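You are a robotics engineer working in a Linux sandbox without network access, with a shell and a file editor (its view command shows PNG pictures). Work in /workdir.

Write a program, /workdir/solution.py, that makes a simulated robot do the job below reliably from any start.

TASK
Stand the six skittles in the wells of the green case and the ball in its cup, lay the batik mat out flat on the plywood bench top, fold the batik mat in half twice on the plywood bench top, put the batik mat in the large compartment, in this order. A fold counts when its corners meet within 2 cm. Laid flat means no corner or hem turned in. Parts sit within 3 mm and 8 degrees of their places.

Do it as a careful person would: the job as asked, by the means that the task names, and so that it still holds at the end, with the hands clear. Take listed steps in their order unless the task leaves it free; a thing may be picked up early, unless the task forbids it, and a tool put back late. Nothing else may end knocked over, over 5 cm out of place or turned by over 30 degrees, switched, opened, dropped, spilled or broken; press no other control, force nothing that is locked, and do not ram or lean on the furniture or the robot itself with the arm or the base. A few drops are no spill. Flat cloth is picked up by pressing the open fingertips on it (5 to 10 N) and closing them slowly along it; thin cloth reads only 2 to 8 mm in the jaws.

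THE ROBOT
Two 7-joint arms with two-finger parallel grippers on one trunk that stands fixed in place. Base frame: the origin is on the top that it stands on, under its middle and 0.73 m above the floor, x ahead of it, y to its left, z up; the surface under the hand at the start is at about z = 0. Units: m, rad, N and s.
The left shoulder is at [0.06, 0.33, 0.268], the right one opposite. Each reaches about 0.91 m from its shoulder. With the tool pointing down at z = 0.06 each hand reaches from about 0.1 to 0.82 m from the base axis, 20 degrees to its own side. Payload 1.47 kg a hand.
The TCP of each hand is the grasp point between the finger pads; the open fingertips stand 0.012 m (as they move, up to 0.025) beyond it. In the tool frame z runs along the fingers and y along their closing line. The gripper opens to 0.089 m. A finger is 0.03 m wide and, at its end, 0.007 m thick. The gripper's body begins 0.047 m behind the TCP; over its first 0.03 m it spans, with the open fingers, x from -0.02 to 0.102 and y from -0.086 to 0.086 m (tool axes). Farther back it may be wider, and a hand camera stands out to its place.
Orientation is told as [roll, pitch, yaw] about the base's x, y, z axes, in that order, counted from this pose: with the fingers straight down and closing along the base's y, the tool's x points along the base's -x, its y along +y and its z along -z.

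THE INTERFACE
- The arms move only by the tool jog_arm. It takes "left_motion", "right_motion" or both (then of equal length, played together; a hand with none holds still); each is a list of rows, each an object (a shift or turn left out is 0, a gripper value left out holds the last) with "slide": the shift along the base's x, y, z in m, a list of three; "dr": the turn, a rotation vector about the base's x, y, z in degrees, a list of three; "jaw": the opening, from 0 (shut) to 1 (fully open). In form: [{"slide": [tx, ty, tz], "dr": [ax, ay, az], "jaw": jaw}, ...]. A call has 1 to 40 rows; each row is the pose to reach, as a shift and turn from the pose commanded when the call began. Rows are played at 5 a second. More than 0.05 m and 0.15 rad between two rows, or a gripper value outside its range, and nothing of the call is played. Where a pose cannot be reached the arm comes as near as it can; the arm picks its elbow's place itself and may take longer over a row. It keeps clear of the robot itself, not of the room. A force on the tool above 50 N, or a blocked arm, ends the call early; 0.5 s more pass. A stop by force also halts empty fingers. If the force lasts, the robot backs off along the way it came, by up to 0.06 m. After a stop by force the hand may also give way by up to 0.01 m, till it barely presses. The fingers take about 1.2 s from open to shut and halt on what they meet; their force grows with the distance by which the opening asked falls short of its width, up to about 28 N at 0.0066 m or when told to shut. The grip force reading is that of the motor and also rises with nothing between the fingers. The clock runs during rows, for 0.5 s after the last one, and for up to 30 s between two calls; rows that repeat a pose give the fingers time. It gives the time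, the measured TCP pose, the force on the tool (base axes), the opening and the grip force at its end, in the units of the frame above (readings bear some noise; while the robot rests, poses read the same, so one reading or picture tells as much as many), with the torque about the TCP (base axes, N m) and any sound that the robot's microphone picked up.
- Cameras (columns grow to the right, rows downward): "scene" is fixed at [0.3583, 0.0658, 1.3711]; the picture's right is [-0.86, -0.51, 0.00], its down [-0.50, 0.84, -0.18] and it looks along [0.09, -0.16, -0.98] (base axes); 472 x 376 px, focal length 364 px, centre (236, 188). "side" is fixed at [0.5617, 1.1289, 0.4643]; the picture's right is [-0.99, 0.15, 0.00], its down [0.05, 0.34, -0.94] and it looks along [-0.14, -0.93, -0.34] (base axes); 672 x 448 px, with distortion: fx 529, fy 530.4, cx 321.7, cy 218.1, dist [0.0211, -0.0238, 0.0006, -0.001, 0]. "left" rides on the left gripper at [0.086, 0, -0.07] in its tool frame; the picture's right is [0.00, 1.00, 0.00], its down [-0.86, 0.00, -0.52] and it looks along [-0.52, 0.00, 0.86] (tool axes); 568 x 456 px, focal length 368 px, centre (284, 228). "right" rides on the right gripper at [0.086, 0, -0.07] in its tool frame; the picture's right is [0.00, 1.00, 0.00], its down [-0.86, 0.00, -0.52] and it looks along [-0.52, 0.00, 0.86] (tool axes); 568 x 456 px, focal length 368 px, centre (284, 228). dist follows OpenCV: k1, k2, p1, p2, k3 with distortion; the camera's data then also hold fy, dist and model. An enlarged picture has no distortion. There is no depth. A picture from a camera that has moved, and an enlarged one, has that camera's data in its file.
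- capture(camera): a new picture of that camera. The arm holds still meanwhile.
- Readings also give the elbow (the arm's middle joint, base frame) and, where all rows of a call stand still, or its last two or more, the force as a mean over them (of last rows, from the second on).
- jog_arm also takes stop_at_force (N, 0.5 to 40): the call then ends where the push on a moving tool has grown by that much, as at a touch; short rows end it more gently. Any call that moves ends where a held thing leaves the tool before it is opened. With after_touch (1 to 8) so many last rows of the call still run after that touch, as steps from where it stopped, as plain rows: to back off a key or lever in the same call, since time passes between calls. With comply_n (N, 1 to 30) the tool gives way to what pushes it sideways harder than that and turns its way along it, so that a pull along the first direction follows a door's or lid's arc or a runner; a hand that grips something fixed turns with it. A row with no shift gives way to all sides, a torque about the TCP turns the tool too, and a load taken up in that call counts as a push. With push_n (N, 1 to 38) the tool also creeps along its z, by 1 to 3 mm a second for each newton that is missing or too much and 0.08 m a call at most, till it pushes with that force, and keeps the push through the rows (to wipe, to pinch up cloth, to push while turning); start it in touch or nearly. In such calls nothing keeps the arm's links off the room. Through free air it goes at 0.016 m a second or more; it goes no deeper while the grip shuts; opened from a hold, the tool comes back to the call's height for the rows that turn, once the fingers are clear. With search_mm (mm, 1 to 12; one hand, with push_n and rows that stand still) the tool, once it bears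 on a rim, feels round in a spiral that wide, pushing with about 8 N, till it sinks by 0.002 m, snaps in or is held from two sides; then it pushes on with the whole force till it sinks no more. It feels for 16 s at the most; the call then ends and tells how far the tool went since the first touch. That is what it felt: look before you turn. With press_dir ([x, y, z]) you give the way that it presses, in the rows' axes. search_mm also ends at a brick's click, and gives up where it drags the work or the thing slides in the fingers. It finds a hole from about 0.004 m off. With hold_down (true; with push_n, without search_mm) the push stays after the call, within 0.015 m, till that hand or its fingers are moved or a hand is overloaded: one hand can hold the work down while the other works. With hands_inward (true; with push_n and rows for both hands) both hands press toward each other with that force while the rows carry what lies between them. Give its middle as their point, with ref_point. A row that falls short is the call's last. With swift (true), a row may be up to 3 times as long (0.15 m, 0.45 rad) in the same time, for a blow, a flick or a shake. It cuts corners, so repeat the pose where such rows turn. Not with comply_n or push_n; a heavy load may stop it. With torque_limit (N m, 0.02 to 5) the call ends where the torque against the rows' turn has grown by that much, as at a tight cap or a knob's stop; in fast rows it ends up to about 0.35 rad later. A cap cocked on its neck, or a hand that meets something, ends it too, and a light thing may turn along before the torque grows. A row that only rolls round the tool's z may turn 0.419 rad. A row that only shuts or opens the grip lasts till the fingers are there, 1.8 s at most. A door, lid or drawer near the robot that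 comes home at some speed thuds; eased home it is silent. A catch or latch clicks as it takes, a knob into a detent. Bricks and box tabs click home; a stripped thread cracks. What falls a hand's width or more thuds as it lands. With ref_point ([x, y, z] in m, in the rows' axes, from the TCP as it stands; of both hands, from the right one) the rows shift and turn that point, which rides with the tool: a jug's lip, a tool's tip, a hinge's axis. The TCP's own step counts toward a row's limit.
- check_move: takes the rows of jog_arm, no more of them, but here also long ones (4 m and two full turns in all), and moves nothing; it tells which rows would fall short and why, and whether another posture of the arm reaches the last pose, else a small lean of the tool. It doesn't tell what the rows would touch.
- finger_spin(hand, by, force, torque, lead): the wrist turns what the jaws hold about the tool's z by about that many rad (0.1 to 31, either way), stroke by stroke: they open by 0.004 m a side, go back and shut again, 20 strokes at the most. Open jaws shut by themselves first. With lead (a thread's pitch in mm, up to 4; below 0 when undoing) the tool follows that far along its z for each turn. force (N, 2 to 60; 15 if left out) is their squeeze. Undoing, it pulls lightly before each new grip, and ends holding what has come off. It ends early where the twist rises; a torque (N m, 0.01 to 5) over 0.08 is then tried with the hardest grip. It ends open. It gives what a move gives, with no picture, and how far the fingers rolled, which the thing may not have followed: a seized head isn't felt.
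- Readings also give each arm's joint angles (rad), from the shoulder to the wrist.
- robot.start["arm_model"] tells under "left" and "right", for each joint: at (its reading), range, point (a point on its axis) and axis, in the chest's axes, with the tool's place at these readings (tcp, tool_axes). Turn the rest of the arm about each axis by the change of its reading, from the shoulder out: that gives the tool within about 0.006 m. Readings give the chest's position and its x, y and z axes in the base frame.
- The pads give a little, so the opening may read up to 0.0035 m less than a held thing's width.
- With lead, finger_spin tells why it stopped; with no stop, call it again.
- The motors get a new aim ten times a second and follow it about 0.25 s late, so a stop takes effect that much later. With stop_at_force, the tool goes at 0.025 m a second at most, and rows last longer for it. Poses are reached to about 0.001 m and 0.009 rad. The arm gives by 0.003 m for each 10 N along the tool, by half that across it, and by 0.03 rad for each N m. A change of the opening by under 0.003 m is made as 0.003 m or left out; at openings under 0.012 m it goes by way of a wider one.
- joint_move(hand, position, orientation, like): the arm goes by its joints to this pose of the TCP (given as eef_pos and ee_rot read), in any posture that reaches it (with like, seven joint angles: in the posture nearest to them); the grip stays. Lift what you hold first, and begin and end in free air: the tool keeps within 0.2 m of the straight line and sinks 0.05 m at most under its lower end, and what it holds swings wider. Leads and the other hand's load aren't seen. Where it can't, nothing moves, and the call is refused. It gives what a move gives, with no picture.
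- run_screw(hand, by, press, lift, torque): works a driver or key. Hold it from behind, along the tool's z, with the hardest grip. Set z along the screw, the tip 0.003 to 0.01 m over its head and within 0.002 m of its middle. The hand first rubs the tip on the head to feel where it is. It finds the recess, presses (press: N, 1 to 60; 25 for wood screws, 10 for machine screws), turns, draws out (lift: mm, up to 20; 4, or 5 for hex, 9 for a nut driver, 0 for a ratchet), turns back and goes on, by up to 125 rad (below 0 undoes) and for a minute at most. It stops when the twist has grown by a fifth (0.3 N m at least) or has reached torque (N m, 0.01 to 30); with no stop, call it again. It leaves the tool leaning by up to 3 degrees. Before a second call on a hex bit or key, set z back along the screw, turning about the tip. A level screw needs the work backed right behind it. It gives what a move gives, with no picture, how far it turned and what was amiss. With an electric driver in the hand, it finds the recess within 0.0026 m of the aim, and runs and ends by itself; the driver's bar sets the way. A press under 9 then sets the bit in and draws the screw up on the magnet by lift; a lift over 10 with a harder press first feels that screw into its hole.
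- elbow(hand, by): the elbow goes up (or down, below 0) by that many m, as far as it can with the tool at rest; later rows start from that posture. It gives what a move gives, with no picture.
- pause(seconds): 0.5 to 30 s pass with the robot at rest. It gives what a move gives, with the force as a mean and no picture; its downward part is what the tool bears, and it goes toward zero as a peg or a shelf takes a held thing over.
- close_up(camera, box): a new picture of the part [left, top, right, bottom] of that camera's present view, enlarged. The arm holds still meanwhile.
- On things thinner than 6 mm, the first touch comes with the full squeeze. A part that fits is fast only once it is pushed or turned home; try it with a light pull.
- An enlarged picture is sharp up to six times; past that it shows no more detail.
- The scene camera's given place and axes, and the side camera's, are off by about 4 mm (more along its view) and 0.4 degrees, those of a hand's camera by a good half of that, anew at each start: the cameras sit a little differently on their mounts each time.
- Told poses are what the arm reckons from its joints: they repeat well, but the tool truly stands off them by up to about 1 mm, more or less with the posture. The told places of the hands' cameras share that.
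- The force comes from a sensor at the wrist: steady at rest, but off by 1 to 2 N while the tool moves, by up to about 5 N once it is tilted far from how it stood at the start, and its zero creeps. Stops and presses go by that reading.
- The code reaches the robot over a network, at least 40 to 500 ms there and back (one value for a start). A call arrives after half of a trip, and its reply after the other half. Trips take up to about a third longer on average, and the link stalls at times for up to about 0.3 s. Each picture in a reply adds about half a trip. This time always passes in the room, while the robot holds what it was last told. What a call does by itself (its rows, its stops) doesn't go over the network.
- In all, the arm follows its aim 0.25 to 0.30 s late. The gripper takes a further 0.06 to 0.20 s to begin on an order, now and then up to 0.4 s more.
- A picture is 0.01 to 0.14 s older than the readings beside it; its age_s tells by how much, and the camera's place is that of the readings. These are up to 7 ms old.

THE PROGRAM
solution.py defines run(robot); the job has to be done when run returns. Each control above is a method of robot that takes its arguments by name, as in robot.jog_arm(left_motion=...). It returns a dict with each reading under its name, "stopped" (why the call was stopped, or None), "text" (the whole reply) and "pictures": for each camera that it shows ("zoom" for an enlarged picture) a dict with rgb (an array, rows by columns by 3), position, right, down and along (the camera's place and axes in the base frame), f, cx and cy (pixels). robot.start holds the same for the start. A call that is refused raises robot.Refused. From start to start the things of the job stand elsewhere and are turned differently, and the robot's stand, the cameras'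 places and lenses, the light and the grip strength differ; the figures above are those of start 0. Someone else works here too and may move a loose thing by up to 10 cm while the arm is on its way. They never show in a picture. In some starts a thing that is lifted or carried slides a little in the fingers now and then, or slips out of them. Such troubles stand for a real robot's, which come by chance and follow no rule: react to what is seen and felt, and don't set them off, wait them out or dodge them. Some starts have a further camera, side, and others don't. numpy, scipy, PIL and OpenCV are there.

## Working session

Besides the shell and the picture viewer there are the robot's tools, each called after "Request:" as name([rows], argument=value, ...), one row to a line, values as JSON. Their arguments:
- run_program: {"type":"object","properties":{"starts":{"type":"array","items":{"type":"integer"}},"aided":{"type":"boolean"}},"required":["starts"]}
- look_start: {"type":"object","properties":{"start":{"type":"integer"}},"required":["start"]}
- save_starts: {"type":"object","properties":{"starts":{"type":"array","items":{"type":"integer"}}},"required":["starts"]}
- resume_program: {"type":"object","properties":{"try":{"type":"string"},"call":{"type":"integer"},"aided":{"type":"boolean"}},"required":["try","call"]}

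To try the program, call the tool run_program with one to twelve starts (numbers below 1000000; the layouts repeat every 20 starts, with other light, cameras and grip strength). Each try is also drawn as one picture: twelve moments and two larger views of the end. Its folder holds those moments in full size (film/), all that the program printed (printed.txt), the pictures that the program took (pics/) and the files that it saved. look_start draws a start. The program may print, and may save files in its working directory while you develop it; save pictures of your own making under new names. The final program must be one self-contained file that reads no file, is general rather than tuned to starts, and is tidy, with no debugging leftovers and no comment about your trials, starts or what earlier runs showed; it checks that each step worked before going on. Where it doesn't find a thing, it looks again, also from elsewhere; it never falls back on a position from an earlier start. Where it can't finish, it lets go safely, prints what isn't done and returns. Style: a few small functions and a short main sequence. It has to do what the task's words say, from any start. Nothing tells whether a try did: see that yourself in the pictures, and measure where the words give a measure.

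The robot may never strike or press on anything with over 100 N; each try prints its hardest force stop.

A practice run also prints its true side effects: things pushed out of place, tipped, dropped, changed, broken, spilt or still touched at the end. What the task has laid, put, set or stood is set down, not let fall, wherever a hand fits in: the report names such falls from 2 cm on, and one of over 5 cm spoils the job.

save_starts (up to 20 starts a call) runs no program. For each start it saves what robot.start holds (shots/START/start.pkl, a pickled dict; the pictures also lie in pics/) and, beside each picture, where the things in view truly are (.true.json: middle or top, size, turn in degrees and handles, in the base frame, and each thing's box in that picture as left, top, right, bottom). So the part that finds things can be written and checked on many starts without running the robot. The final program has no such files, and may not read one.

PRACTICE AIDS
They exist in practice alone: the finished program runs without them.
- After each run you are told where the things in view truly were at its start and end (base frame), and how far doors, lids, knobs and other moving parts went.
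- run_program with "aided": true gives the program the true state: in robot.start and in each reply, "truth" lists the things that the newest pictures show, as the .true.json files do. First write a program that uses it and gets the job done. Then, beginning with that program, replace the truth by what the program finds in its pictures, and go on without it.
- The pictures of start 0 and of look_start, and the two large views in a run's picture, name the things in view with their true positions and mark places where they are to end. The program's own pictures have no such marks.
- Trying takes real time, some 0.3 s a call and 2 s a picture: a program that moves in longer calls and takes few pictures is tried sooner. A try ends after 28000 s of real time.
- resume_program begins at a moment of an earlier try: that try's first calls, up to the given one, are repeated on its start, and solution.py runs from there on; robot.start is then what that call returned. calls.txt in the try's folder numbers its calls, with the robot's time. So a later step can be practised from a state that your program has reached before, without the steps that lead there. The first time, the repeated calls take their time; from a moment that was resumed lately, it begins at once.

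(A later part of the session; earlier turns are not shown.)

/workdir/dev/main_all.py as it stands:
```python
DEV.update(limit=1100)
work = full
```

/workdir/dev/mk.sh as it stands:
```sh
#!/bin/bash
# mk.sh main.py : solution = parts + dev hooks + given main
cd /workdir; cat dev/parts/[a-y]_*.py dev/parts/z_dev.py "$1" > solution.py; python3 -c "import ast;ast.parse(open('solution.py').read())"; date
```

View /workdir/dev/m1.png

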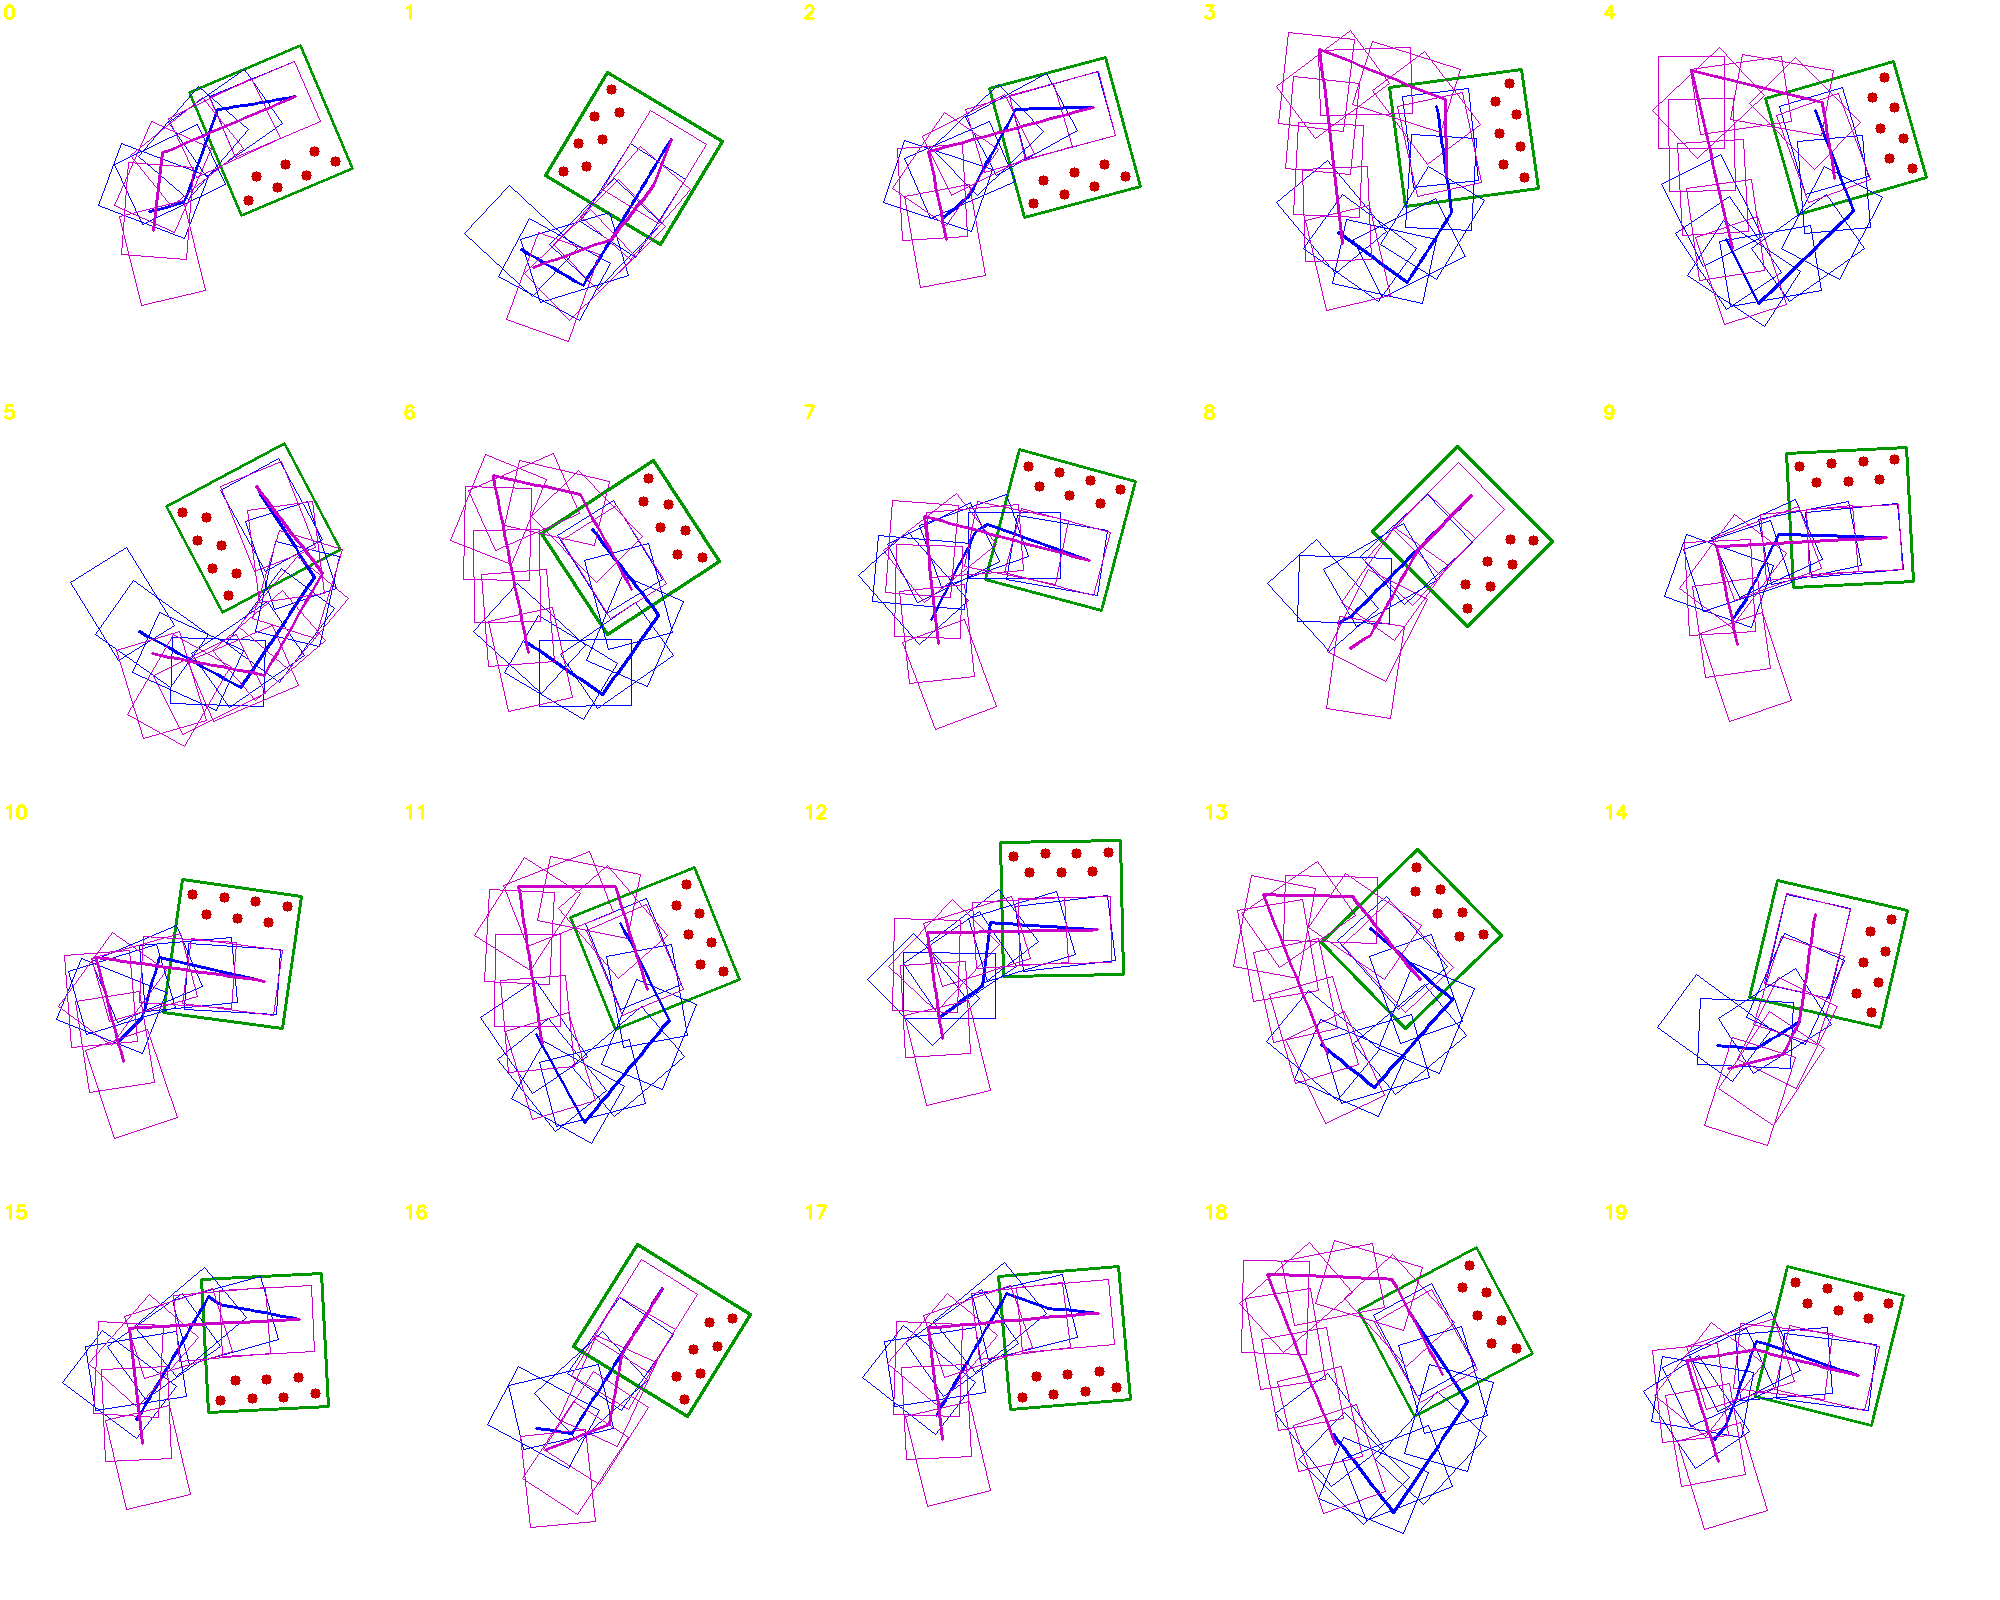

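```bash
cd /workdir; dev/mk.sh dev/main_all.py; rm -rf dev/parts_078; cp -r dev/parts dev/parts_078
```

```text
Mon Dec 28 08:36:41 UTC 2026
```

Request:
run_program(starts=[112,113,114,115,116,117,118,119,120,121,122,123], aided=true)

```text
start 112: the program ran to its end; ended at 1200 s after 611 calls; force stops 0; side effects: none; picture: runs/078_start112/film.png
truly, at the start (base frame, m): green game case middle [0.732, 0.229, 0.012], turned -179.0 degrees; red ball middle [0.628, 0.177, 0.02], turned -179.0 degrees; wooden skittle middle [0.822, 0.226, 0.041], turned -179.0 degrees; wooden skittle middle [0.754, 0.22, 0.041], turned -179.0 degrees; wooden skittle middle [0.686, 0.223, 0.041], turned -179.0 degrees; wooden skittle middle [0.819, 0.136, 0.041], turned -179.0 degrees; wooden skittle middle [0.751, 0.14, 0.041], turned -179.0 degrees; wooden skittle middle [0.683, 0.133, 0.041], turned -179.0 degrees; batik mat middle [0.312, 0.123, 0.021], its own corners [[0.368, 0.044, 0.001], [0.203, 0.102, 0.001], [0.266, 0.074, 0.023], [0.36, 0.186, 0.001]], 25% lying open; plywood bench top top [0.546, -0.058, 0.0], turned -180.0 degrees; large compartment top [0.733, 0.181, 0.004], turned -179.0 degrees
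truly, at the end (base frame, m): green game case middle [0.732, 0.229, 0.012], turned -179.0 degrees; red ball middle [0.622, 0.345, 0.024], turned -172.0 degrees; wooden skittle middle [0.834, 0.353, 0.041], turned -179.0 degrees; wooden skittle middle [0.8, 0.31, 0.041], turned -170.0 degrees; wooden skittle middle [0.731, 0.309, 0.041], turned -179.0 degrees; wooden skittle middle [0.66, 0.308, 0.041], turned -179.0 degrees; wooden skittle middle [0.695, 0.35, 0.041], turned -179.0 degrees; wooden skittle middle [0.765, 0.351, 0.041], turned -179.0 degrees; batik mat middle [0.474, 0.004, 0.007], its own corners [[0.633, -0.194, 0.018], [0.487, 0.162, 0.015], [0.273, 0.101, 0.042], [0.475, -0.017, 0.001]], 42% lying open; plywood bench top top [0.546, -0.058, 0.0], turned -180.0 degrees; large compartment top [0.733, 0.181, 0.004], turned -179.0 degrees
S! S! S F!28/27 S! S F12/11 [r13:3,14=168/168] G!164/164 S! | Not done: dev time limit.

start 113: the program ran to its end; ended at 1220 s after 702 calls; force stops 0; side effects: none; picture: runs/078_start113/film.png
truly, at the start (base frame, m): green game case middle [0.62, 0.161, 0.012], turned 134.0 degrees; red ball middle [0.511, 0.201, 0.02], turned 134.0 degrees; wooden skittle middle [0.68, 0.093, 0.041], turned 134.0 degrees; wooden skittle middle [0.628, 0.138, 0.041], turned 134.0 degrees; wooden skittle middle [0.584, 0.19, 0.041], turned 134.0 degrees; wooden skittle middle [0.612, 0.034, 0.041], turned 134.0 degrees; wooden skittle middle [0.568, 0.086, 0.041], turned 134.0 degrees; wooden skittle middle [0.516, 0.131, 0.041], turned 134.0 degrees; batik mat middle [0.291, 0.184, 0.025], its own corners [[0.359, 0.123, 0.001], [0.198, 0.16, 0.002], [0.248, 0.12, 0.007], [0.355, 0.248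, 0.001]], 21% lying open; plywood bench top top [0.496, -0.058, 0.0], turned -180.0 degrees; large compartment top [0.585, 0.127, 0.004], turned 134.0 degrees; teal t-shirt middle [0.845, -0.201, 0.032], its own corners (two of the hem, then the upper outer ends) [[0.841, -0.122, 0.001], [0.849, -0.194, 0.001], [0.747, -0.25, 0.001], [0.922, -0.146, 0.001]], the middle of its top edge [0.823, -0.285, 0.005], 20% lying open
truly, at the end (base frame, m): green game case middle [0.62, 0.161, 0.012], turned 135.0 degrees; red ball middle [0.629, 0.32, 0.024], turned 125.0 degrees; wooden skittle middle [0.781, 0.172, 0.041], turned 134.0 degrees; wooden skittle middle [0.728, 0.167, 0.041], turned 134.0 degrees; wooden skittle middle [0.677, 0.217, 0.041], turned 134.0 degrees; wooden skittle middle [0.628, 0.266, 0.041], turned 134.0 degrees; wooden skittle middle [0.683, 0.272, 0.041], turned 135.0 degrees; wooden skittle middle [0.733, 0.221, 0.041], turned 134.0 degrees; batik mat middle [0.323, -0.155, 0.008], its own corners [[0.211, 0.008, 0.019], [0.473, -0.277, 0.023], [0.498, -0.263, 0.01], [0.232, -0.025, 0.001]], 42% lying open; plywood bench top top [0.496, -0.058, 0.0], turned -180.0 degrees; large compartment top [0.586, 0.127, 0.004], turned 135.0 degrees
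S! S F23/15 [r0:7,8=27/23] [i0:6,8=17/12] G15/10 P!31/28 S F35/28 [r0:5,-5=47/38] [i0:5,-5=42/41] G42/41 P!36/34 S! | Looking again, since no edge of the mat could be found. Not done: dev time limit.

start 114: the program ran to its end; ended at 1040 s after 589 calls; force stops 0; side effects: game mat is still touched; picture: runs/078_start114/film.png
truly, at the start (base frame, m): green game case middle [0.658, 0.127, 0.012], turned 77.0 degrees; red ball middle [0.633, 0.241, 0.02], turned 77.0 degrees; wooden skittle middle [0.632, 0.041, 0.041], turned 77.0 degrees; wooden skittle middle [0.643, 0.108, 0.041], turned 77.0 degrees; wooden skittle middle [0.664, 0.173, 0.041], turned 77.0 degrees; wooden skittle middle [0.546, 0.066, 0.041], turned 77.0 degrees; wooden skittle middle [0.566, 0.131, 0.041], turned 77.0 degrees; wooden skittle middle [0.577, 0.199, 0.041], turned 77.0 degrees; batik mat middle [0.33, 0.1, 0.02], its own corners [[0.382, 0.012, 0.001], [0.222, 0.072, 0.007], [0.205, 0.085, 0.027], [0.413, 0.149, 0.001]], 29% lying open; plywood bench top top [0.546, -0.058, 0.0], turned -180.0 degrees; large compartment top [0.611, 0.138, 0.004], turned 77.0 degrees
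truly, at the end (base frame, m): green game case middle [0.658, 0.127, 0.012], turned 77.0 degrees; red ball middle [0.797, 0.204, 0.024], turned -94.0 degrees; wooden skittle middle [0.752, -0.002, 0.041], turned 77.0 degrees; wooden skittle middle [0.72, 0.041, 0.041], turned 77.0 degrees; wooden skittle middle [0.735, 0.109, 0.041], turned 77.0 degrees; wooden skittle middle [0.752, 0.177, 0.041], turned 66.0 degrees; wooden skittle middle [0.784, 0.134, 0.041], turned 77.0 degrees; wooden skittle middle [0.768, 0.066, 0.041], turned 77.0 degrees; batik mat middle [0.456, -0.077, 0.205], its own corners [[0.559, -0.279, 0.274], [0.418, -0.016, 0.069], [0.384, 0.127, 0.265], [0.434, -0.121, 0.161]], 23% lying open; plywood bench top top [0.546, -0.058, 0.0], turned -180.0 degrees; large compartment top [0.611, 0.138, 0.004], turned 77.0 degrees; teal t-shirt middle [0.895, -0.201, 0.032], its own corners (two of the hem, then the upper outer ends) [[0.891, -0.122, 0.001], [0.899, -0.194, 0.001], [0.797, -0.25, 0.001], [0.972, -0.146, 0.001]], the middle of its top edge [0.873, -0.284, 0.005], 20% lying open
S! S! S! S! S! | Looking again, since a move ended early (stopped in row 1 (right hand) Not done: a move ended early (stopped in row 1 (right hand): the arm w

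start 115: the program ran to its end; ended at 1159 s after 598 calls; force stops 0; side effects: none; picture: runs/078_start115/film.png
truly, at the start (base frame, m): green game case middle [0.739, 0.152, 0.012], turned 2.0 degrees; red ball middle [0.842, 0.207, 0.02], turned 2.0 degrees; wooden skittle middle [0.649, 0.153, 0.041], turned 2.0 degrees; wooden skittle middle [0.717, 0.161, 0.041], turned 2.0 degrees; wooden skittle middle [0.785, 0.159, 0.041], turned 2.0 degrees; wooden skittle middle [0.65, 0.243, 0.041], turned 2.0 degrees; wooden skittle middle [0.718, 0.241, 0.041], turned 2.0 degrees; wooden skittle middle [0.786, 0.249, 0.041], turned 2.0 degrees; batik mat middle [0.35, 0.104, 0.021], its own corners [[0.368, 0.005, 0.001], [0.238, 0.117, 0.002], [0.309, 0.102, 0.033], [0.445, 0.123, 0.001]], 23% lying open; plywood bench top top [0.546, -0.058, 0.0], turned -180.0 degrees; large compartment top [0.737, 0.2, 0.004], turned 2.0 degrees
truly, at the end (base frame, m): green game case middle [0.739, 0.152, 0.012], turned 2.0 degrees; red ball middle [0.851, 0.039, 0.024], turned 15.0 degrees; wooden skittle middle [0.639, 0.026, 0.041], turned 2.0 degrees; wooden skittle middle [0.672, 0.069, 0.041], turned 2.0 degrees; wooden skittle middle [0.742, 0.073, 0.041], turned 2.0 degrees; wooden skittle middle [0.813, 0.075, 0.041], turned 2.0 degrees; wooden skittle middle [0.78, 0.032, 0.041], turned 2.0 degrees; wooden skittle middle [0.708, 0.029, 0.041], turned 3.0 degrees; batik mat middle [0.433, -0.065, 0.004], its own corners [[0.634, -0.192, 0.006], [0.475, 0.151, 0.016], [0.213, 0.061, 0.001], [0.417, -0.275, 0.001]], 86% lying open; plywood bench top top [0.546, -0.058, 0.0], turned -180.0 degrees; large compartment top [0.737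, 0.2, 0.004], turned 2.0 degrees
S! S! S F14/6 [r0:10,6=29/20] [i0:8,3=19/12] G18/12 P!27/25 S! S! S! | Not done: dev time limit.

start 116: the program ran to its end; ended at 874 s after 516 calls; force stops 0; side effects: game mat is still touched; picture: runs/078_start116/film.png
truly, at the start (base frame, m): green game case middle [0.733, 0.18, 0.012], turned 58.0 degrees; red ball middle [0.746, 0.295, 0.02], turned 58.0 degrees; wooden skittle middle [0.682, 0.106, 0.041], turned 58.0 degrees; wooden skittle middle [0.713, 0.166, 0.041], turned 58.0 degrees; wooden skittle middle [0.753, 0.221, 0.041], turned 58.0 degrees; wooden skittle middle [0.608, 0.157, 0.041], turned 58.0 degrees; wooden skittle middle [0.648, 0.212, 0.041], turned 58.0 degrees; wooden skittle middle [0.679, 0.273, 0.041], turned 58.0 degrees; batik mat middle [0.419, 0.215, 0.023], its own corners [[0.465, 0.133, 0.001], [0.317, 0.208, 0.001], [0.363, 0.159, 0.018], [0.489, 0.274, 0.001]], 21% lying open; plywood bench top top [0.546, -0.058, 0.0], turned -180.0 degrees; large compartment top [0.692, 0.205, 0.004], turned 58.0 degrees
truly, at the end (base frame, m): green game case middle [0.733, 0.18, 0.012], turned 58.0 degrees; red ball middle [0.89, 0.209, 0.024], turned -59.0 degrees; wooden skittle middle [0.782, 0.027, 0.041], turned 58.0 degrees; wooden skittle middle [0.765, 0.078, 0.041], turned 58.0 degrees; wooden skittle middle [0.802, 0.138, 0.041], turned 58.0 degrees; wooden skittle middle [0.838, 0.197, 0.041], turned 59.0 degrees; wooden skittle middle [0.856, 0.146, 0.041], turned 58.0 degrees; wooden skittle middle [0.818, 0.085, 0.041], turned 58.0 degrees; batik mat middle [0.396, 0.01, 0.011], its own corners [[0.405, 0.148, 0.01], [0.441, 0.05, 0.068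], [0.427, 0.028, 0.055], [0.404, 0.139, 0.001]], 28% lying open; plywood bench top top [0.546, -0.058, 0.0], turned -180.0 degrees; large compartment top [0.692, 0.205, 0.004], turned 58.0 degrees; yellow order tray middle [0.181, -0.078, -0.182], turned 180.0 degrees; toy stove body middle [0.526, 0.002, -0.266], turned 180.0 degrees; kettle lid middle [0.316, 0.047, -0.29], turned -180.0 degrees; toy kettle middle [0.315, -0.038, -0.283], turned -165.0 degrees; steel jig middle [0.526, 0.002, -0.292], turned -180.0 degrees
  return _methods._mean(a, axis=axis, dtype=dtype,
  ret = ret.dtype.type(ret / rcount)
ValueError('cannot convert float NaN to integer')

start 117: the program ran to its end; ended at 1123 s after 621 calls; force stops 0; side effects: none; picture: runs/078_start117/film.png
truly, at the start (base frame, m): green game case middle [0.738, 0.162, 0.012], turned 5.0 degrees; red ball middle [0.839, 0.221, 0.02], turned 5.0 degrees; wooden skittle middle [0.648, 0.16, 0.041], turned 5.0 degrees; wooden skittle middle [0.715, 0.171, 0.041], turned 5.0 degrees; wooden skittle middle [0.784, 0.171, 0.041], turned 5.0 degrees; wooden skittle middle [0.646, 0.25, 0.041], turned 5.0 degrees; wooden skittle middle [0.714, 0.251, 0.041], turned 5.0 degrees; wooden skittle middle [0.781, 0.261, 0.041], turned 5.0 degrees; batik mat middle [0.315, 0.153, 0.022], its own corners [[0.403, 0.094, 0.001], [0.245, 0.078, 0.02], [0.288, 0.128, 0.07], [0.408, 0.211, 0.014]], 26% lying open; plywood bench top top [0.546, -0.058, 0.0], turned -180.0 degrees; large compartment top [0.734, 0.211, 0.004], turned 5.0 degrees
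truly, at the end (base frame, m): green game case middle [0.738, 0.162, 0.012], turned 5.0 degrees; red ball middle [0.854, 0.053, 0.024], turned 10.0 degrees; wooden skittle middle [0.643, 0.033, 0.041], turned 5.0 degrees; wooden skittle middle [0.676, 0.077, 0.041], turned 4.0 degrees; wooden skittle middle [0.745, 0.084, 0.041], turned 4.0 degrees; wooden skittle middle [0.815, 0.089, 0.041], turned 0.0 degrees; wooden skittle middle [0.783, 0.043, 0.041], turned -1.0 degrees; wooden skittle middle [0.713, 0.039, 0.041], turned 7.0 degrees; batik mat middle [0.432, -0.058, 0.001], its own corners [[0.65, -0.175, 0.002], [0.468, 0.166, 0.001], [0.22, 0.064, 0.01], [0.388, -0.307, 0.005]], 98% lying open; plywood bench top top [0.546, -0.058, 0.0], turned -180.0 degrees; large compartment top [0.734, 0.211, 0.004], turned 5.0 degrees
S F16/13 [r0:6,9=14/12] [i0:5,9=13/12] G13/12 P!24/23 S! S F!33/33 S! | Not done: dev time limit.

start 118: the program ran to its end; ended at 731 s after 325 calls; force stops 0; side effects: game mat is still touched; picture: runs/078_start118/film.png
truly, at the start (base frame, m): green game case middle [0.695, 0.176, 0.012], turned 118.0 degrees; red ball middle [0.601, 0.245, 0.02], turned 118.0 degrees; wooden skittle middle [0.733, 0.094, 0.041], turned 118.0 degrees; wooden skittle middle [0.696, 0.152, 0.041], turned 118.0 degrees; wooden skittle middle [0.669, 0.215, 0.041], turned 118.0 degrees; wooden skittle middle [0.651, 0.057, 0.041], turned 118.0 degrees; wooden skittle middle [0.623, 0.119, 0.041], turned 118.0 degrees; wooden skittle middle [0.587, 0.177, 0.041], turned 118.0 degrees; batik mat middle [0.365, 0.183, 0.025], its own corners [[0.421, 0.109, 0.001], [0.265, 0.172, 0.001], [0.332, 0.139, 0.013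], [0.448, 0.226, 0.008]], 18% lying open; plywood bench top top [0.546, -0.058, 0.0], turned -180.0 degrees; large compartment top [0.652, 0.153, 0.004], turned 118.0 degrees
truly, at the end (base frame, m): green game case middle [0.695, 0.176, 0.012], turned 118.0 degrees; red ball middle [0.749, 0.326, 0.024], turned -73.0 degrees; wooden skittle middle [0.852, 0.141, 0.041], turned 118.0 degrees; wooden skittle middle [0.799, 0.153, 0.041], turned 120.0 degrees; wooden skittle middle [0.765, 0.213, 0.041], turned 119.0 degrees; wooden skittle middle [0.732, 0.275, 0.041], turned 118.0 degrees; wooden skittle middle [0.786, 0.264, 0.041], turned 118.0 degrees; wooden skittle middle [0.819, 0.202, 0.041], turned 119.0 degrees; batik mat middle [0.396, 0.012, 0.013], its own corners [[0.43, 0.063, 0.085], [0.406, 0.133, 0.011], [0.406, 0.143, 0.001], [0.421, 0.048, 0.056]], 26% lying open; plywood bench top top [0.546, -0.058, 0.0], turned -180.0 degrees; large compartment top [0.652, 0.153, 0.004], turned 118.0 degrees; yellow order tray middle [0.181, -0.078, -0.182], turned -180.0 degrees; toy stove body middle [0.526, 0.002, -0.266], turned -180.0 degrees; toy kettle middle [0.315, -0.038, -0.283], turned -165.0 degrees; kettle lid middle [0.316, 0.047, -0.29], turned -180.0 degrees; yellow knob middle [0.251, 0.05, -0.293], turned -180.0 degrees
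  return _methods._mean(a, axis=axis, dtype=dtype,
  ret = ret.dtype.type(ret / rcount)
ValueError('cannot convert float NaN to integer')

start 119: the program ran to its end; ended at 1147 s after 631 calls; force stops 0; side effects: none; picture: runs/078_start119/film.png
truly, at the start (base frame, m): green game case middle [0.66, 0.146, 0.012], turned 166.0 degrees; red ball middle [0.546, 0.122, 0.02], turned 166.0 degrees; wooden skittle middle [0.746, 0.12, 0.041], turned 166.0 degrees; wooden skittle middle [0.679, 0.131, 0.041], turned 166.0 degrees; wooden skittle middle [0.614, 0.152, 0.041], turned 166.0 degrees; wooden skittle middle [0.72, 0.034, 0.041], turned 166.0 degrees; wooden skittle middle [0.655, 0.055, 0.041], turned 166.0 degrees; wooden skittle middle [0.588, 0.066, 0.041], turned 166.0 degrees; batik mat middle [0.325, 0.166, 0.021], its own corners [[0.402, 0.102, 0.001], [0.235, 0.114, 0.012], [0.305, 0.125, 0.04], [0.387, 0.237, 0.007]], 24% lying open; plywood bench top top [0.546, -0.058, 0.0], turned -180.0 degrees; large compartment top [0.649, 0.099, 0.004], turned 166.0 degrees
truly, at the end (base frame, m): green game case middle [0.66, 0.146, 0.012], turned 166.0 degrees; red ball middle [0.584, 0.286, 0.024], turned 178.0 degrees; wooden skittle middle [0.79, 0.239, 0.041], turned 166.0 degrees; wooden skittle middle [0.747, 0.207, 0.041], turned 166.0 degrees; wooden skittle middle [0.679, 0.223, 0.041], turned 166.0 degrees; wooden skittle middle [0.611, 0.241, 0.041], turned 166.0 degrees; wooden skittle middle [0.655, 0.273, 0.041], turned 167.0 degrees; wooden skittle middle [0.723, 0.256, 0.041], turned 166.0 degrees; batik mat middle [0.357, -0.013, 0.005], its own corners [[0.375, 0.11, 0.001], [0.379, 0.102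, 0.007], [0.377, 0.103, 0.013], [0.365, 0.082, 0.001]], 26% lying open; plywood bench top top [0.546, -0.058, 0.0], turned -180.0 degrees; large compartment top [0.649, 0.099, 0.004], turned 166.0 degrees
S! S! S! S! S F32/32 [r0:7,7=37/31] [i0:8,6=31/31] G30/30 | Not done: dev time limit.

start 120: the program ran to its end; ended at 1443 s after 764 calls; force stops 0; side effects: none; picture: runs/078_start120/film.png
truly, at the start (base frame, m): green game case middle [0.752, 0.179, 0.012], turned 23.0 degrees; red ball middle [0.829, 0.266, 0.02], turned 23.0 degrees; wooden skittle middle [0.667, 0.149, 0.041], turned 23.0 degrees; wooden skittle middle [0.727, 0.18, 0.041], turned 23.0 degrees; wooden skittle middle [0.792, 0.201, 0.041], turned 23.0 degrees; wooden skittle middle [0.636, 0.234, 0.041], turned 23.0 degrees; wooden skittle middle [0.701, 0.255, 0.041], turned 23.0 degrees; wooden skittle middle [0.762, 0.286, 0.041], turned 23.0 degrees; batik mat middle [0.32, 0.183, 0.023], its own corners [[0.356, 0.086, 0.001], [0.202, 0.17, 0.005], [0.237, 0.152, 0.013], [0.426, 0.185, 0.001]], 24% lying open; plywood bench top top [0.546, -0.058, 0.0], turned -180.0 degrees; large compartment top [0.733, 0.224, 0.004], turned 23.0 degrees
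truly, at the end (base frame, m): green game case middle [0.752, 0.179, 0.012], turned 23.0 degrees; red ball middle [0.896, 0.112, 0.024], turned 15.0 degrees; wooden skittle middle [0.702, 0.027, 0.041], turned 22.0 degrees; wooden skittle middle [0.719, 0.079, 0.041], turned 23.0 degrees; wooden skittle middle [0.782, 0.105, 0.041], turned 23.0 degrees; wooden skittle middle [0.848, 0.133, 0.041], turned 23.0 degrees; wooden skittle middle [0.831, 0.08, 0.041], turned 24.0 degrees; wooden skittle middle [0.767, 0.054, 0.041], turned 23.0 degrees; batik mat middle [0.438, -0.09, 0.005], its own corners [[0.271, 0.058, 0.038], [0.39, -0.266, 0.002], [0.588, -0.212, 0.001], [0.476, 0.105, 0.004]], 70% lying open; plywood bench top top [0.546, -0.058, 0.0], turned -180.0 degrees; large compartment top [0.733, 0.224, 0.004], turned 23.0 degrees
S! S F10/10 [r0:6,4=19/9] G14/11 P!21/19 S! S! S! S! S! | Looking again, since no edge of the mat could be found. Not done: dev time limit.

start 121: the program ran to its end; ended at 569 s after 320 calls; force stops 0; side effects: none; picture: runs/078_start121/film.png
truly, at the start (base frame, m): green game case middle [0.67, 0.118, 0.012], turned -121.0 degrees; red ball middle [0.659, 0.002, 0.02], turned -121.0 degrees; wooden skittle middle [0.721, 0.193, 0.041], turned -121.0 degrees; wooden skittle middle [0.69, 0.132, 0.041], turned -121.0 degrees; wooden skittle middle [0.651, 0.076, 0.041], turned -121.0 degrees; wooden skittle middle [0.795, 0.142, 0.041], turned -121.0 degrees; wooden skittle middle [0.756, 0.086, 0.041], turned -121.0 degrees; wooden skittle middle [0.725, 0.025, 0.041], turned -121.0 degrees; batik mat middle [0.402, 0.193, 0.02], its own corners [[0.424, 0.097, 0.001], [0.299, 0.166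, 0.007], [0.273, 0.288, 0.001], [0.489, 0.212, 0.003]], 28% lying open; plywood bench top top [0.546, -0.058, 0.0], turned -180.0 degrees; large compartment top [0.712, 0.093, 0.004], turned -121.0 degrees
truly, at the end (base frame, m): green game case middle [0.67, 0.118, 0.012], turned -121.0 degrees; red ball middle [0.514, 0.087, 0.024], turned 76.0 degrees; wooden skittle middle [0.619, 0.27, 0.041], turned -120.0 degrees; wooden skittle middle [0.637, 0.219, 0.041], turned -121.0 degrees; wooden skittle middle [0.6, 0.158, 0.041], turned -121.0 degrees; wooden skittle middle [0.566, 0.099, 0.041], turned -121.0 degrees; wooden skittle middle [0.547, 0.151, 0.041], turned -121.0 degrees; wooden skittle middle [0.583, 0.21, 0.041], turned -121.0 degrees; batik mat middle [0.709, 0.1, 0.008], its own corners [[0.596, 0.051, 0.006], [0.598, 0.051, 0.018], [0.599, 0.068, 0.012], [0.599, 0.05, 0.005]], 26% lying open; plywood bench top top [0.546, -0.058, 0.0], turned -180.0 degrees; large compartment top [0.712, 0.093, 0.004], turned -121.0 degrees
S F10/9 [r0:5,6=14/4] [i0:3,5=11/6] G11/7 P19/18 | Done: the skittles, the ball and the folded mat are in the case.

start 122: the program ran to its end; ended at 1175 s after 638 calls; force stops 0; side effects: none; picture: runs/078_start122/film.png
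truly, at the start (base frame, m): green game case middle [0.739, 0.164, 0.012], turned 15.0 degrees; red ball middle [0.828, 0.239, 0.02], turned 15.0 degrees; wooden skittle middle [0.651, 0.146, 0.041], turned 15.0 degrees; wooden skittle middle [0.715, 0.168, 0.041], turned 15.0 degrees; wooden skittle middle [0.782, 0.18, 0.041], turned 15.0 degrees; wooden skittle middle [0.633, 0.235, 0.041], turned 15.0 degrees; wooden skittle middle [0.7, 0.247, 0.041], turned 15.0 degrees; wooden skittle middle [0.764, 0.269, 0.041], turned 15.0 degrees; batik mat middle [0.324, 0.147, 0.021], its own corners [[0.401, 0.094, 0.001], [0.233, 0.108, 0.004], [0.307, 0.097, 0.045], [0.437, 0.228, 0.001]], 24% lying open; plywood bench top top [0.546, -0.058, 0.0], turned -180.0 degrees; large compartment top [0.727, 0.211, 0.004], turned 15.0 degrees
truly, at the end (base frame, m): green game case middle [0.739, 0.164, 0.012], turned 15.0 degrees; red ball middle [0.872, 0.077, 0.024], turned 23.0 degrees; wooden skittle middle [0.668, 0.02, 0.041], turned 15.0 degrees; wooden skittle middle [0.691, 0.069, 0.041], turned 15.0 degrees; wooden skittle middle [0.759, 0.086, 0.041], turned 14.0 degrees; wooden skittle middle [0.827, 0.105, 0.041], turned 15.0 degrees; wooden skittle middle [0.804, 0.055, 0.041], turned 15.0 degrees; wooden skittle middle [0.736, 0.037, 0.041], turned 15.0 degrees; batik mat middle [0.496, -0.141, 0.006], its own corners [[0.6, -0.217, 0.002], [0.585, -0.231, 0.004], [0.551, -0.064, 0.001], [0.574, -0.209, 0.001]], 29% lying open; plywood bench top top [0.546, -0.058, 0.0], turned -180.0 degrees; large compartment top [0.727, 0.211, 0.004], turned 15.0 degrees
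S! S! S F19/19 [r0:11,4=22/18] G16/16 P!24/24 S F28/28 [r10:-102,2=172/172] G!170/170 | Not done: dev time limit.

start 123: the program ran to its end; ended at 643 s after 400 calls; force stops 0; side effects: none; picture: runs/078_start123/film.png
truly, at the start (base frame, m): green game case middle [0.736, 0.163, 0.012], turned 97.0 degrees; red ball middle [0.673, 0.261, 0.02], turned 97.0 degrees; wooden skittle middle [0.743, 0.073, 0.041], turned 97.0 degrees; wooden skittle middle [0.729, 0.14, 0.041], turned 97.0 degrees; wooden skittle middle [0.725, 0.208, 0.041], turned 97.0 degrees; wooden skittle middle [0.653, 0.066, 0.041], turned 97.0 degrees; wooden skittle middle [0.649, 0.134, 0.041], turned 97.0 degrees; wooden skittle middle [0.635, 0.201, 0.041], turned 97.0 degrees; batik mat middle [0.325, 0.119, 0.024], its own corners [[0.391, 0.056, 0.001], [0.235, 0.086, 0.001], [0.296, 0.063, 0.032], [0.433, 0.177, 0.001]], 22% lying open; plywood bench top top [0.546, -0.058, 0.0], turned -180.0 degrees; large compartment top [0.688, 0.157, 0.004], turned 97.0 degrees
truly, at the end (base frame, m): green game case middle [0.736, 0.163, 0.012], turned 97.0 degrees; red ball middle [0.839, 0.284, 0.024], turned 97.0 degrees; wooden skittle middle [0.87, 0.074, 0.041], turned 97.0 degrees; wooden skittle middle [0.824, 0.105, 0.041], turned 97.0 degrees; wooden skittle middle [0.814, 0.173, 0.041], turned 98.0 degrees; wooden skittle middle [0.806, 0.243, 0.041], turned 98.0 degrees; wooden skittle middle [0.852, 0.214, 0.041], turned 97.0 degrees; wooden skittle middle [0.861, 0.146, 0.041], turned 97.0 degrees; batik mat middle [0.676, 0.163, 0.009], its own corners [[0.749, 0.065, 0.007], [0.742, 0.062, 0.01], [0.752, 0.078, 0.018], [0.749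, 0.064, 0.005]], 26% lying open; plywood bench top top [0.546, -0.058, 0.0], turned -180.0 degrees; large compartment top [0.688, 0.157, 0.004], turned 97.0 degrees
S F19/17 [r4:11,5=34/27] [i0:9,0=16/13] G15/10 P20/19 | Done: the skittles, the ball and the folded mat are in the case.
```

```bash
cd /workdir/runs; for r in 078_*; do echo == $r; grep -E "^   (MARK|crease|plan|behind|0\.0[34]6$)|staged|^   step[123]" $r/log.txt | sed 's/area.*true//; s/open.*//' | cut -c1-150 | head -24; done | grep -v "behind 0.0$" | head -190
```

```text
== 078_start112
   step1 sides [145 420]  [[78, -200, 7], [51, 214, 7], [78, 208, 4], [69, -206, 7]] gaps [ 11  28 408 414 415 420]
   step1 sides [143 418]  [[66, -207, 1], [71, 209, 8], [77, 205, 9], [65, -196, 7]] gaps [  7  12 402 405 412 416]
   crease -1 0.055 -0.014141176952621628
   MARK r 13 [ 3. 14.] [[163, 35, 9], [-1, -2, 8], [3, -7, 8], [56, 38, 26]]
   step2 sides [155 214]  [[-31, -40, 5], [69, 90, 4], [73, 86, 6], [54, 80, 5]] gaps [  6  18  21 148 164 164]
   MARK end [[150, 34, 5], [13, 125, 4], [16, 130, 6], [24, 110, 5]]
== 078_start113
   step1 sides [145 415]  [[64, 213, 1], [51, -197, 7], [66, -196, 25], [70, 211, 1]] gaps [  6  23 408 408 410 410]
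   behind 1.0
   behind 1.0
   crease -1 0.055 0.016748669677847373
   crease -1 0.03 0.004198548296198121
   crease -1 0.022862467896463193 0.0034266849307270086
   crease -1 0.017037103514227277 0.0024923119623339266
   crease -1 0.012800173178259601 0.0011294213158253236
   MARK r 0 [7. 8.] [[-9, -2, 1], [7, 9, 16], [-8, -5, 8], [-8, -8, 1]]
   MARK i 0 [6. 8.] [[-7, -1, 1], [1, 1, 14], [-7, -5, 4], [-7, -9, 3]]
   step2 sides [145 205]  [[67, 104, 1], [66, 96, 14], [71, 105, 4], [73, 103, 3]] gaps [ 3  5  7 14 15 15]
   MARK end [[-7, -1, 1], [1, 0, 14], [-8, -5, 4], [-6, -7, 3]]
   0.036
   plan 1 0.91 [ 0.544 -0.172 -0.49  -0.14 ] [-54.408 -28.088 132.425] 9 26
   MAT staged [[0.392, -0.06, 0.001], [0.407, -0.068, 0.014], [0.394, -0.057, 0.004], [0.395, -0.054, 0.002]] 
   step3 sides [147 210]  [[-68, -103, 6], [-67, -75, 18], [-74, -90, 9], [-75, -93, 6]] gaps [ 5 12 15 18 23 31]
   MARK end [[-25, 0, 6], [3, 0, 18], [-12, -6, 9], [-15, -7, 6]]
   step1 sides [143 415]  [[43, -204, 1], [42, 195, 1], [67, 206, 5], [68, -193, 23]] gaps [ 27  35 389 399 399 411]
   crease -1 0.055 0.008381839274725064
   crease -1 0.04075087323296739 0.007562367738192544
   crease -1 0.027894848078040064 0.0015797153293887409
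   crease -1 0.025209332018079206 0.0016052249352089482
== 078_start114
== 078_start115
   step1 sides [142 413]  [[68, -204, 5], [64, 203, 13], [64, 209, 1], [65, -206, 5]] gaps [  4  14 407 409 413 415]
   crease 1 0.055 0.004011075157598051
   crease 1 0.04818117223208331 0.004023173665079151
   crease 1 0.041341777001448754 0.003993403352702486
   crease 1 0.034552991301854526 0.003704942998460686
   crease 1 0.02825458820447136 0.003590483133716427
   crease 1 0.022150766877153436 0.0021030499376164247
   MARK r 0 [10.  6.] [[-6, 1, 4], [-1, 2, 6], [11, 3, 24], [-9, 4, 3]]
   MARK i 0 [8. 3.] [[-6, 4, 3], [-2, 1, 3], [4, 2, 16], [-7, 6, 2]]
   step2 sides [148 203]  [[67, -99, 2], [71, -95, 2], [70, -89, 15], [66, -100, 2]] gaps [ 2  5  7 14 17 18]
   MARK end [[-5, 4, 2], [-1, 1, 2], [5, 2, 15], [-7, 6, 2]]
   0.046
   plan 1 0.67 [0.486 0.002 1.513 1.163] [115.265  86.671   2.606] 5 28
   MAT staged [[0.519, -0.178, 0.004], [0.522, -0.173, 0.004], [0.52, -0.167, 0.016], [0.516, -0.179, 0.003]] 
   step3 sides [149 211]  [[-66, 102, 9], [-71, 90, 9], [-72, 82, 19], [-63, 106, 9]] gaps [ 4 13 13 17 23 27]
   MARK end [[-20, 8, 9], [-9, 2, 9], [-1, 0, 19], [-24, 10, 9]]
== 078_start116
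   step1 sides [145 411]  [[67, 213, 10], [60, -190, 9], [55, -209, 8], [64, 204, 1]] gaps [ 13  19 393 403 412 422]
   crease -1 0.055 nan
== 078_start117
   step1 sides [143 414]  [[66, 212, 2], [69, -198, 13], [61, -209, 4], [61, 206, 1]] gaps [  7  16 405 410 415 421]
   crease -1 0.055 0.022460400881721226
   crease -1 0.03 0.015561761992856204
   crease -1 0.0049999999999999975 0.0026508382797265266
   crease -1 0.0004935749244649023 0.00014265106826266347
   MARK r 0 [6. 9.] [[-1, -5, 2], [-3, -10, 3], [0, 2, 11], [5, -1, 1]]
   MARK i 0 [5. 9.] [[0, -6, 2], [-3, -11, 3], [-2, -1, 7], [6, -2, 1]]
   step2 sides [145 205]  [[70, 99, 2], [74, 102, 3], [66, 102, 7], [66, 93, 1]] gaps [ 5  7  7  9 11 13]
   MARK end [[2, -6, 2], [-2, -10, 3], [-2, -2, 7], [7, -1, 1]]
   0.036
   plan -1 0.78 [0.519 0.116 0.249 0.289] [-63.488  14.274   4.632] 9 20
   MAT staged [[0.331, 0.145, 0.002], [0.328, 0.148, 0.004], [0.344, 0.158, 0.007], [0.338, 0.143, 0.001]] 
   step3 sides [147 207]  [[70, 104, 7], [72, 103, 8], [81, 85, 11], [68, 104, 5]] gaps [ 2  3  5 20 22 24]
   MARK end [[-21, 9, 7], [-20, 7, 8], [-3, -3, 11], [-21, 11, 5]]
   step1 sides [141 411]  [[70, -196, 12], [38, 193, 3], [68, 206, 1], [58, -204, 1]] gaps [ 18  33 390 397 402 410]
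== 078_start118
   step1 sides [142 411]  [[70, -198, 12], [57, 203, 11], [62, 212, 1], [47, -198, 1]] gaps [ 14  26 401 402 410 410]
   crease -1 0.055 nan
== 078_start119
   step1 sides [143 415]  [[69, 210, 4], [64, -192, 8], [59, -205, 14], [46, 188, 1]] gaps [ 15  32 380 393 402 415]
   crease -1 0.055 0.009637470851082002
   crease -1 0.038616299553160593 0.007476002553343892
   crease -1 0.02590709521247598 0.0016810239611441064
   crease -1 0.023049354478530997 0.0007491641605580578
   MARK r 0 [7. 7.] [[-7, -4, 4], [11, 1, 15], [13, 6, 33], [14, 18, 1]]
   MARK i 0 [8. 6.] [[-7, -5, 2], [7, 2, 12], [4, -2, 20], [14, 18, 1]]
   step2 sides [145 203]  [[73, 102, 1], [73, 93, 7], [72, 95, 13], [52, 81, 1]] gaps [ 6 11 14 25 27 30]
   MARK end [[-5, -4, 1], [3, -4, 7], [2, -3, 13], [15, 17, 1]]
== 078_start120
   step1 sides [144 408]  [[68, 200, 1], [63, -204, 2], [62, -209, 1], [60, 205, 4]] gaps [  5  10 404 409 409 414]
   behind 1.0
   crease 1 0.055 0.017828204573653392
   crease 1 0.03 0.004175907077975346
   crease 1 0.02290095796744191 0.0026198922533073083
   crease 1 0.018447141136819487 0.0019555176887094136
   crease 1 0.015122761066013483 0.0005808895187715346
   MARK r 0 [6. 4.] [[-4, -4, 18], [-3, 4, 3], [-6, 4, 1], [-1, 3, 17]]
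   step2 sides [145 204]  [[75, -100, 10], [68, -100, 1], [64, -100, 1], [69, -97, 10]] gaps [ 3  7 10 11 12 14]
   MARK end [[-4, -6, 10], [-4, 2, 1], [-4, 5, 1], [0, 0, 10]]
   0.036
   plan 1 0.53 [0.504 0.097 1.392 1.042] [114.631  79.777  22.424] 9 18
   MAT staged [[0.496, -0.093, 0.013], [0.491, -0.091, 0.003], [0.489, -0.09, 0.001], [0.497, -0.078, 0.009]] 
   step3 sides [144 203]  [[-71, 97, 18], [-69, 98, 8], [-68, 100, 5], [-69, 81, 14]] gaps [ 4 10 14 16 18 21]
   MARK end [[-16, -2, 18], [-17, 0, 8], [-19, 1, 5], [0, -1, 14]]
== 078_start121
   step1 sides [149 416]  [[71, 209, 1], [69, -204, 3], [61, -209, 7], [67, 207, 1]] gaps [  4  10 411 413 417 418]
   crease -1 0.055 0.01944791438501821
   crease -1 0.03 0.005130992245723829
   crease -1 0.02127731318226949 0.003587633798265224
   crease -1 0.015178335725218609 -0.0003366992928827183
   MARK r 0 [5. 6.] [[-1, -5, 2], [-2, -3, 15], [1, -2, 15], [0, -1, 1]]
   MARK i 0 [3. 5.] [[2, -5, 2], [-2, -5, 10], [1, -4, 11], [3, -1, 1]]
   step2 sides [149 204]  [[74, 98, 2], [74, 102, 9], [73, 99, 10], [70, 96, 1]] gaps [ 3  5  8  8 10 11]
   MARK end [[2, -6, 2], [-1, -5, 9], [2, -5, 10], [5, -1, 1]]
   0.036
   plan -1 0.36 [ 0.581 -0.129 -0.084  0.266] [-64.529  -4.835  59.479] 12 17
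   MAT staged [[0.411, -0.043, 0.002], [0.409, -0.045, 0.013], [0.42, -0.041, 0.009], [0.412, -0.048, 0.001]] 
   step3 sides [148 207]  [[70, 101, 6], [68, 100, 18], [76, 85, 12], [67, 100, 5]] gaps [ 3 12 13 18 18 19]
   MARK end [[-16, 7, 6], [-15, 8, 18], [0, -1, 12], [-15, 10, 5]]
== 078_start122
   step1 sides [141 412]  [[63, 210, 12], [58, -192, 3], [58, -210, 4], [59, 202, 7]] gaps [ 10  19 394 402 413 420]
   crease -1 0.055 0.01139021206883543
   crease -1 0.035636639482979765 0.008418853452668486
   crease -1 0.021324588613443336 0.0012885721200514852
   MARK r 0 [11.  4.] [[-11, 5, 11], [7, 5, 12], [3, 7, 28], [-3, 10, 7]]
   step2 sides [144 202]  [[67, 103, 7], [72, 88, 9], [70, 93, 10], [62, 96, 4]] gaps [ 6 10 10 11 13 16]
   MARK end [[-9, 5, 7], [6, 0, 9], [1, 2, 10], [-2, 9, 4]]
   0.046
   plan -1 0.56 [ 0.523  0.069 -0.107  0.243] [-64.311  -6.114  15.061] 6 19
   MAT staged [[0.351, 0.132, 0.008], [0.367, 0.136, 0.01], [0.361, 0.133, 0.011], [0.358, 0.127, 0.004]] 
   step3 sides [145 212]  [[65, 108, 14], [71, 84, 13], [70, 89, 16], [63, 106, 12]] gaps [ 3  5 20 20 24 24]
   MARK end [[-5, 5, 14], [19, 0, 13], [14, 1, 16], [-3, 8, 12]]
   step1 sides [141 411]  [[61, -209, 1], [62, 198, 7], [54, 210, 1], [41, -189, 1]] gaps [ 15  28 388 399 407 419]
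   crease 1 0.055 0.07076244289224826
   crease 1 0.03 0.056021176609136636
   crease 1 0.0049999999999999975 0.03620316057724285
   crease 1 -0.01 0.027415189329958546
   crease 1 -0.01 0.027415189329958546
   crease 1 -0.01 0.027415189329958546
   MARK r 10 [-102.    2.] [[8, 0, 3], [8, 21, 4], [175, -19, 2], [25, 23, 1]]
   step2 sides [142 223]  [[67, -109, 2], [47, -115, 4], [85, 51, 1], [46, -91, 1]] gaps [ 21  25  27 147 161 170]
   MARK end [[9, -9, 2], [1, 9, 4], [170, -15, 1], [26, 12, 1]]
== 078_start123
   step1 sides [141 414]  [[63, -214, 1], [67, 194, 9], [60, 210, 1], [63, -207, 1]] gaps [  7  19 402 409 417 424]
   behind 0.9591926
   behind 0.86377066
   behind 0.86377066
   crease 1 0.055 0.00500118194292465
   crease 1 0.04649799069702809 0.005025412160331712
   crease 1 0.03795479002446418 0.005016992631987998
   crease 1 0.029425902550084586 0.0042184238251778755
   crease 1 0.022254582047282197 0.0037949092043657526
   crease 1 0.015803236399860417 -0.0006192964215732344
   MARK r 4 [11.  5.] [[-8, -6, 2], [-12, 1, 15], [15, -1, 26], [-4, -4, 1]]
   MARK i 0 [9. 0.] [[-5, 0, 2], [-10, 4, 3], [1, -2, 13], [-1, 2, 1]]
   step2 sides [144 205]  [[73, -99, 2], [69, -105, 2], [73, -96, 13], [70, -96, 1]] gaps [ 5  7 10 11 12 15]
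   MARK end [[-2, -1, 2], [-8, 3, 2], [1, -1, 13], [1, 2, 1]]
   0.046
   plan 1 1.67 [ 0.583 -0.094  0.988  0.948] [114.599  56.61   91.537] 7 24
   MAT staged [[0.546, -0.271, 0.002], [0.539, -0.272, 0.005], [0.554, -0.265, 0.013], [0.547, -0.266, 0.001]] 
   step3 sides [148 204]  [[70, -100, 7], [63, -103, 10], [74, -87, 18], [70, -101, 5]] gaps [ 2  8  9 17 19 20]
   MARK end [[-12, 2, 7], [-15, 9, 10], [1, -2, 18], [-13, 2, 5]]
```

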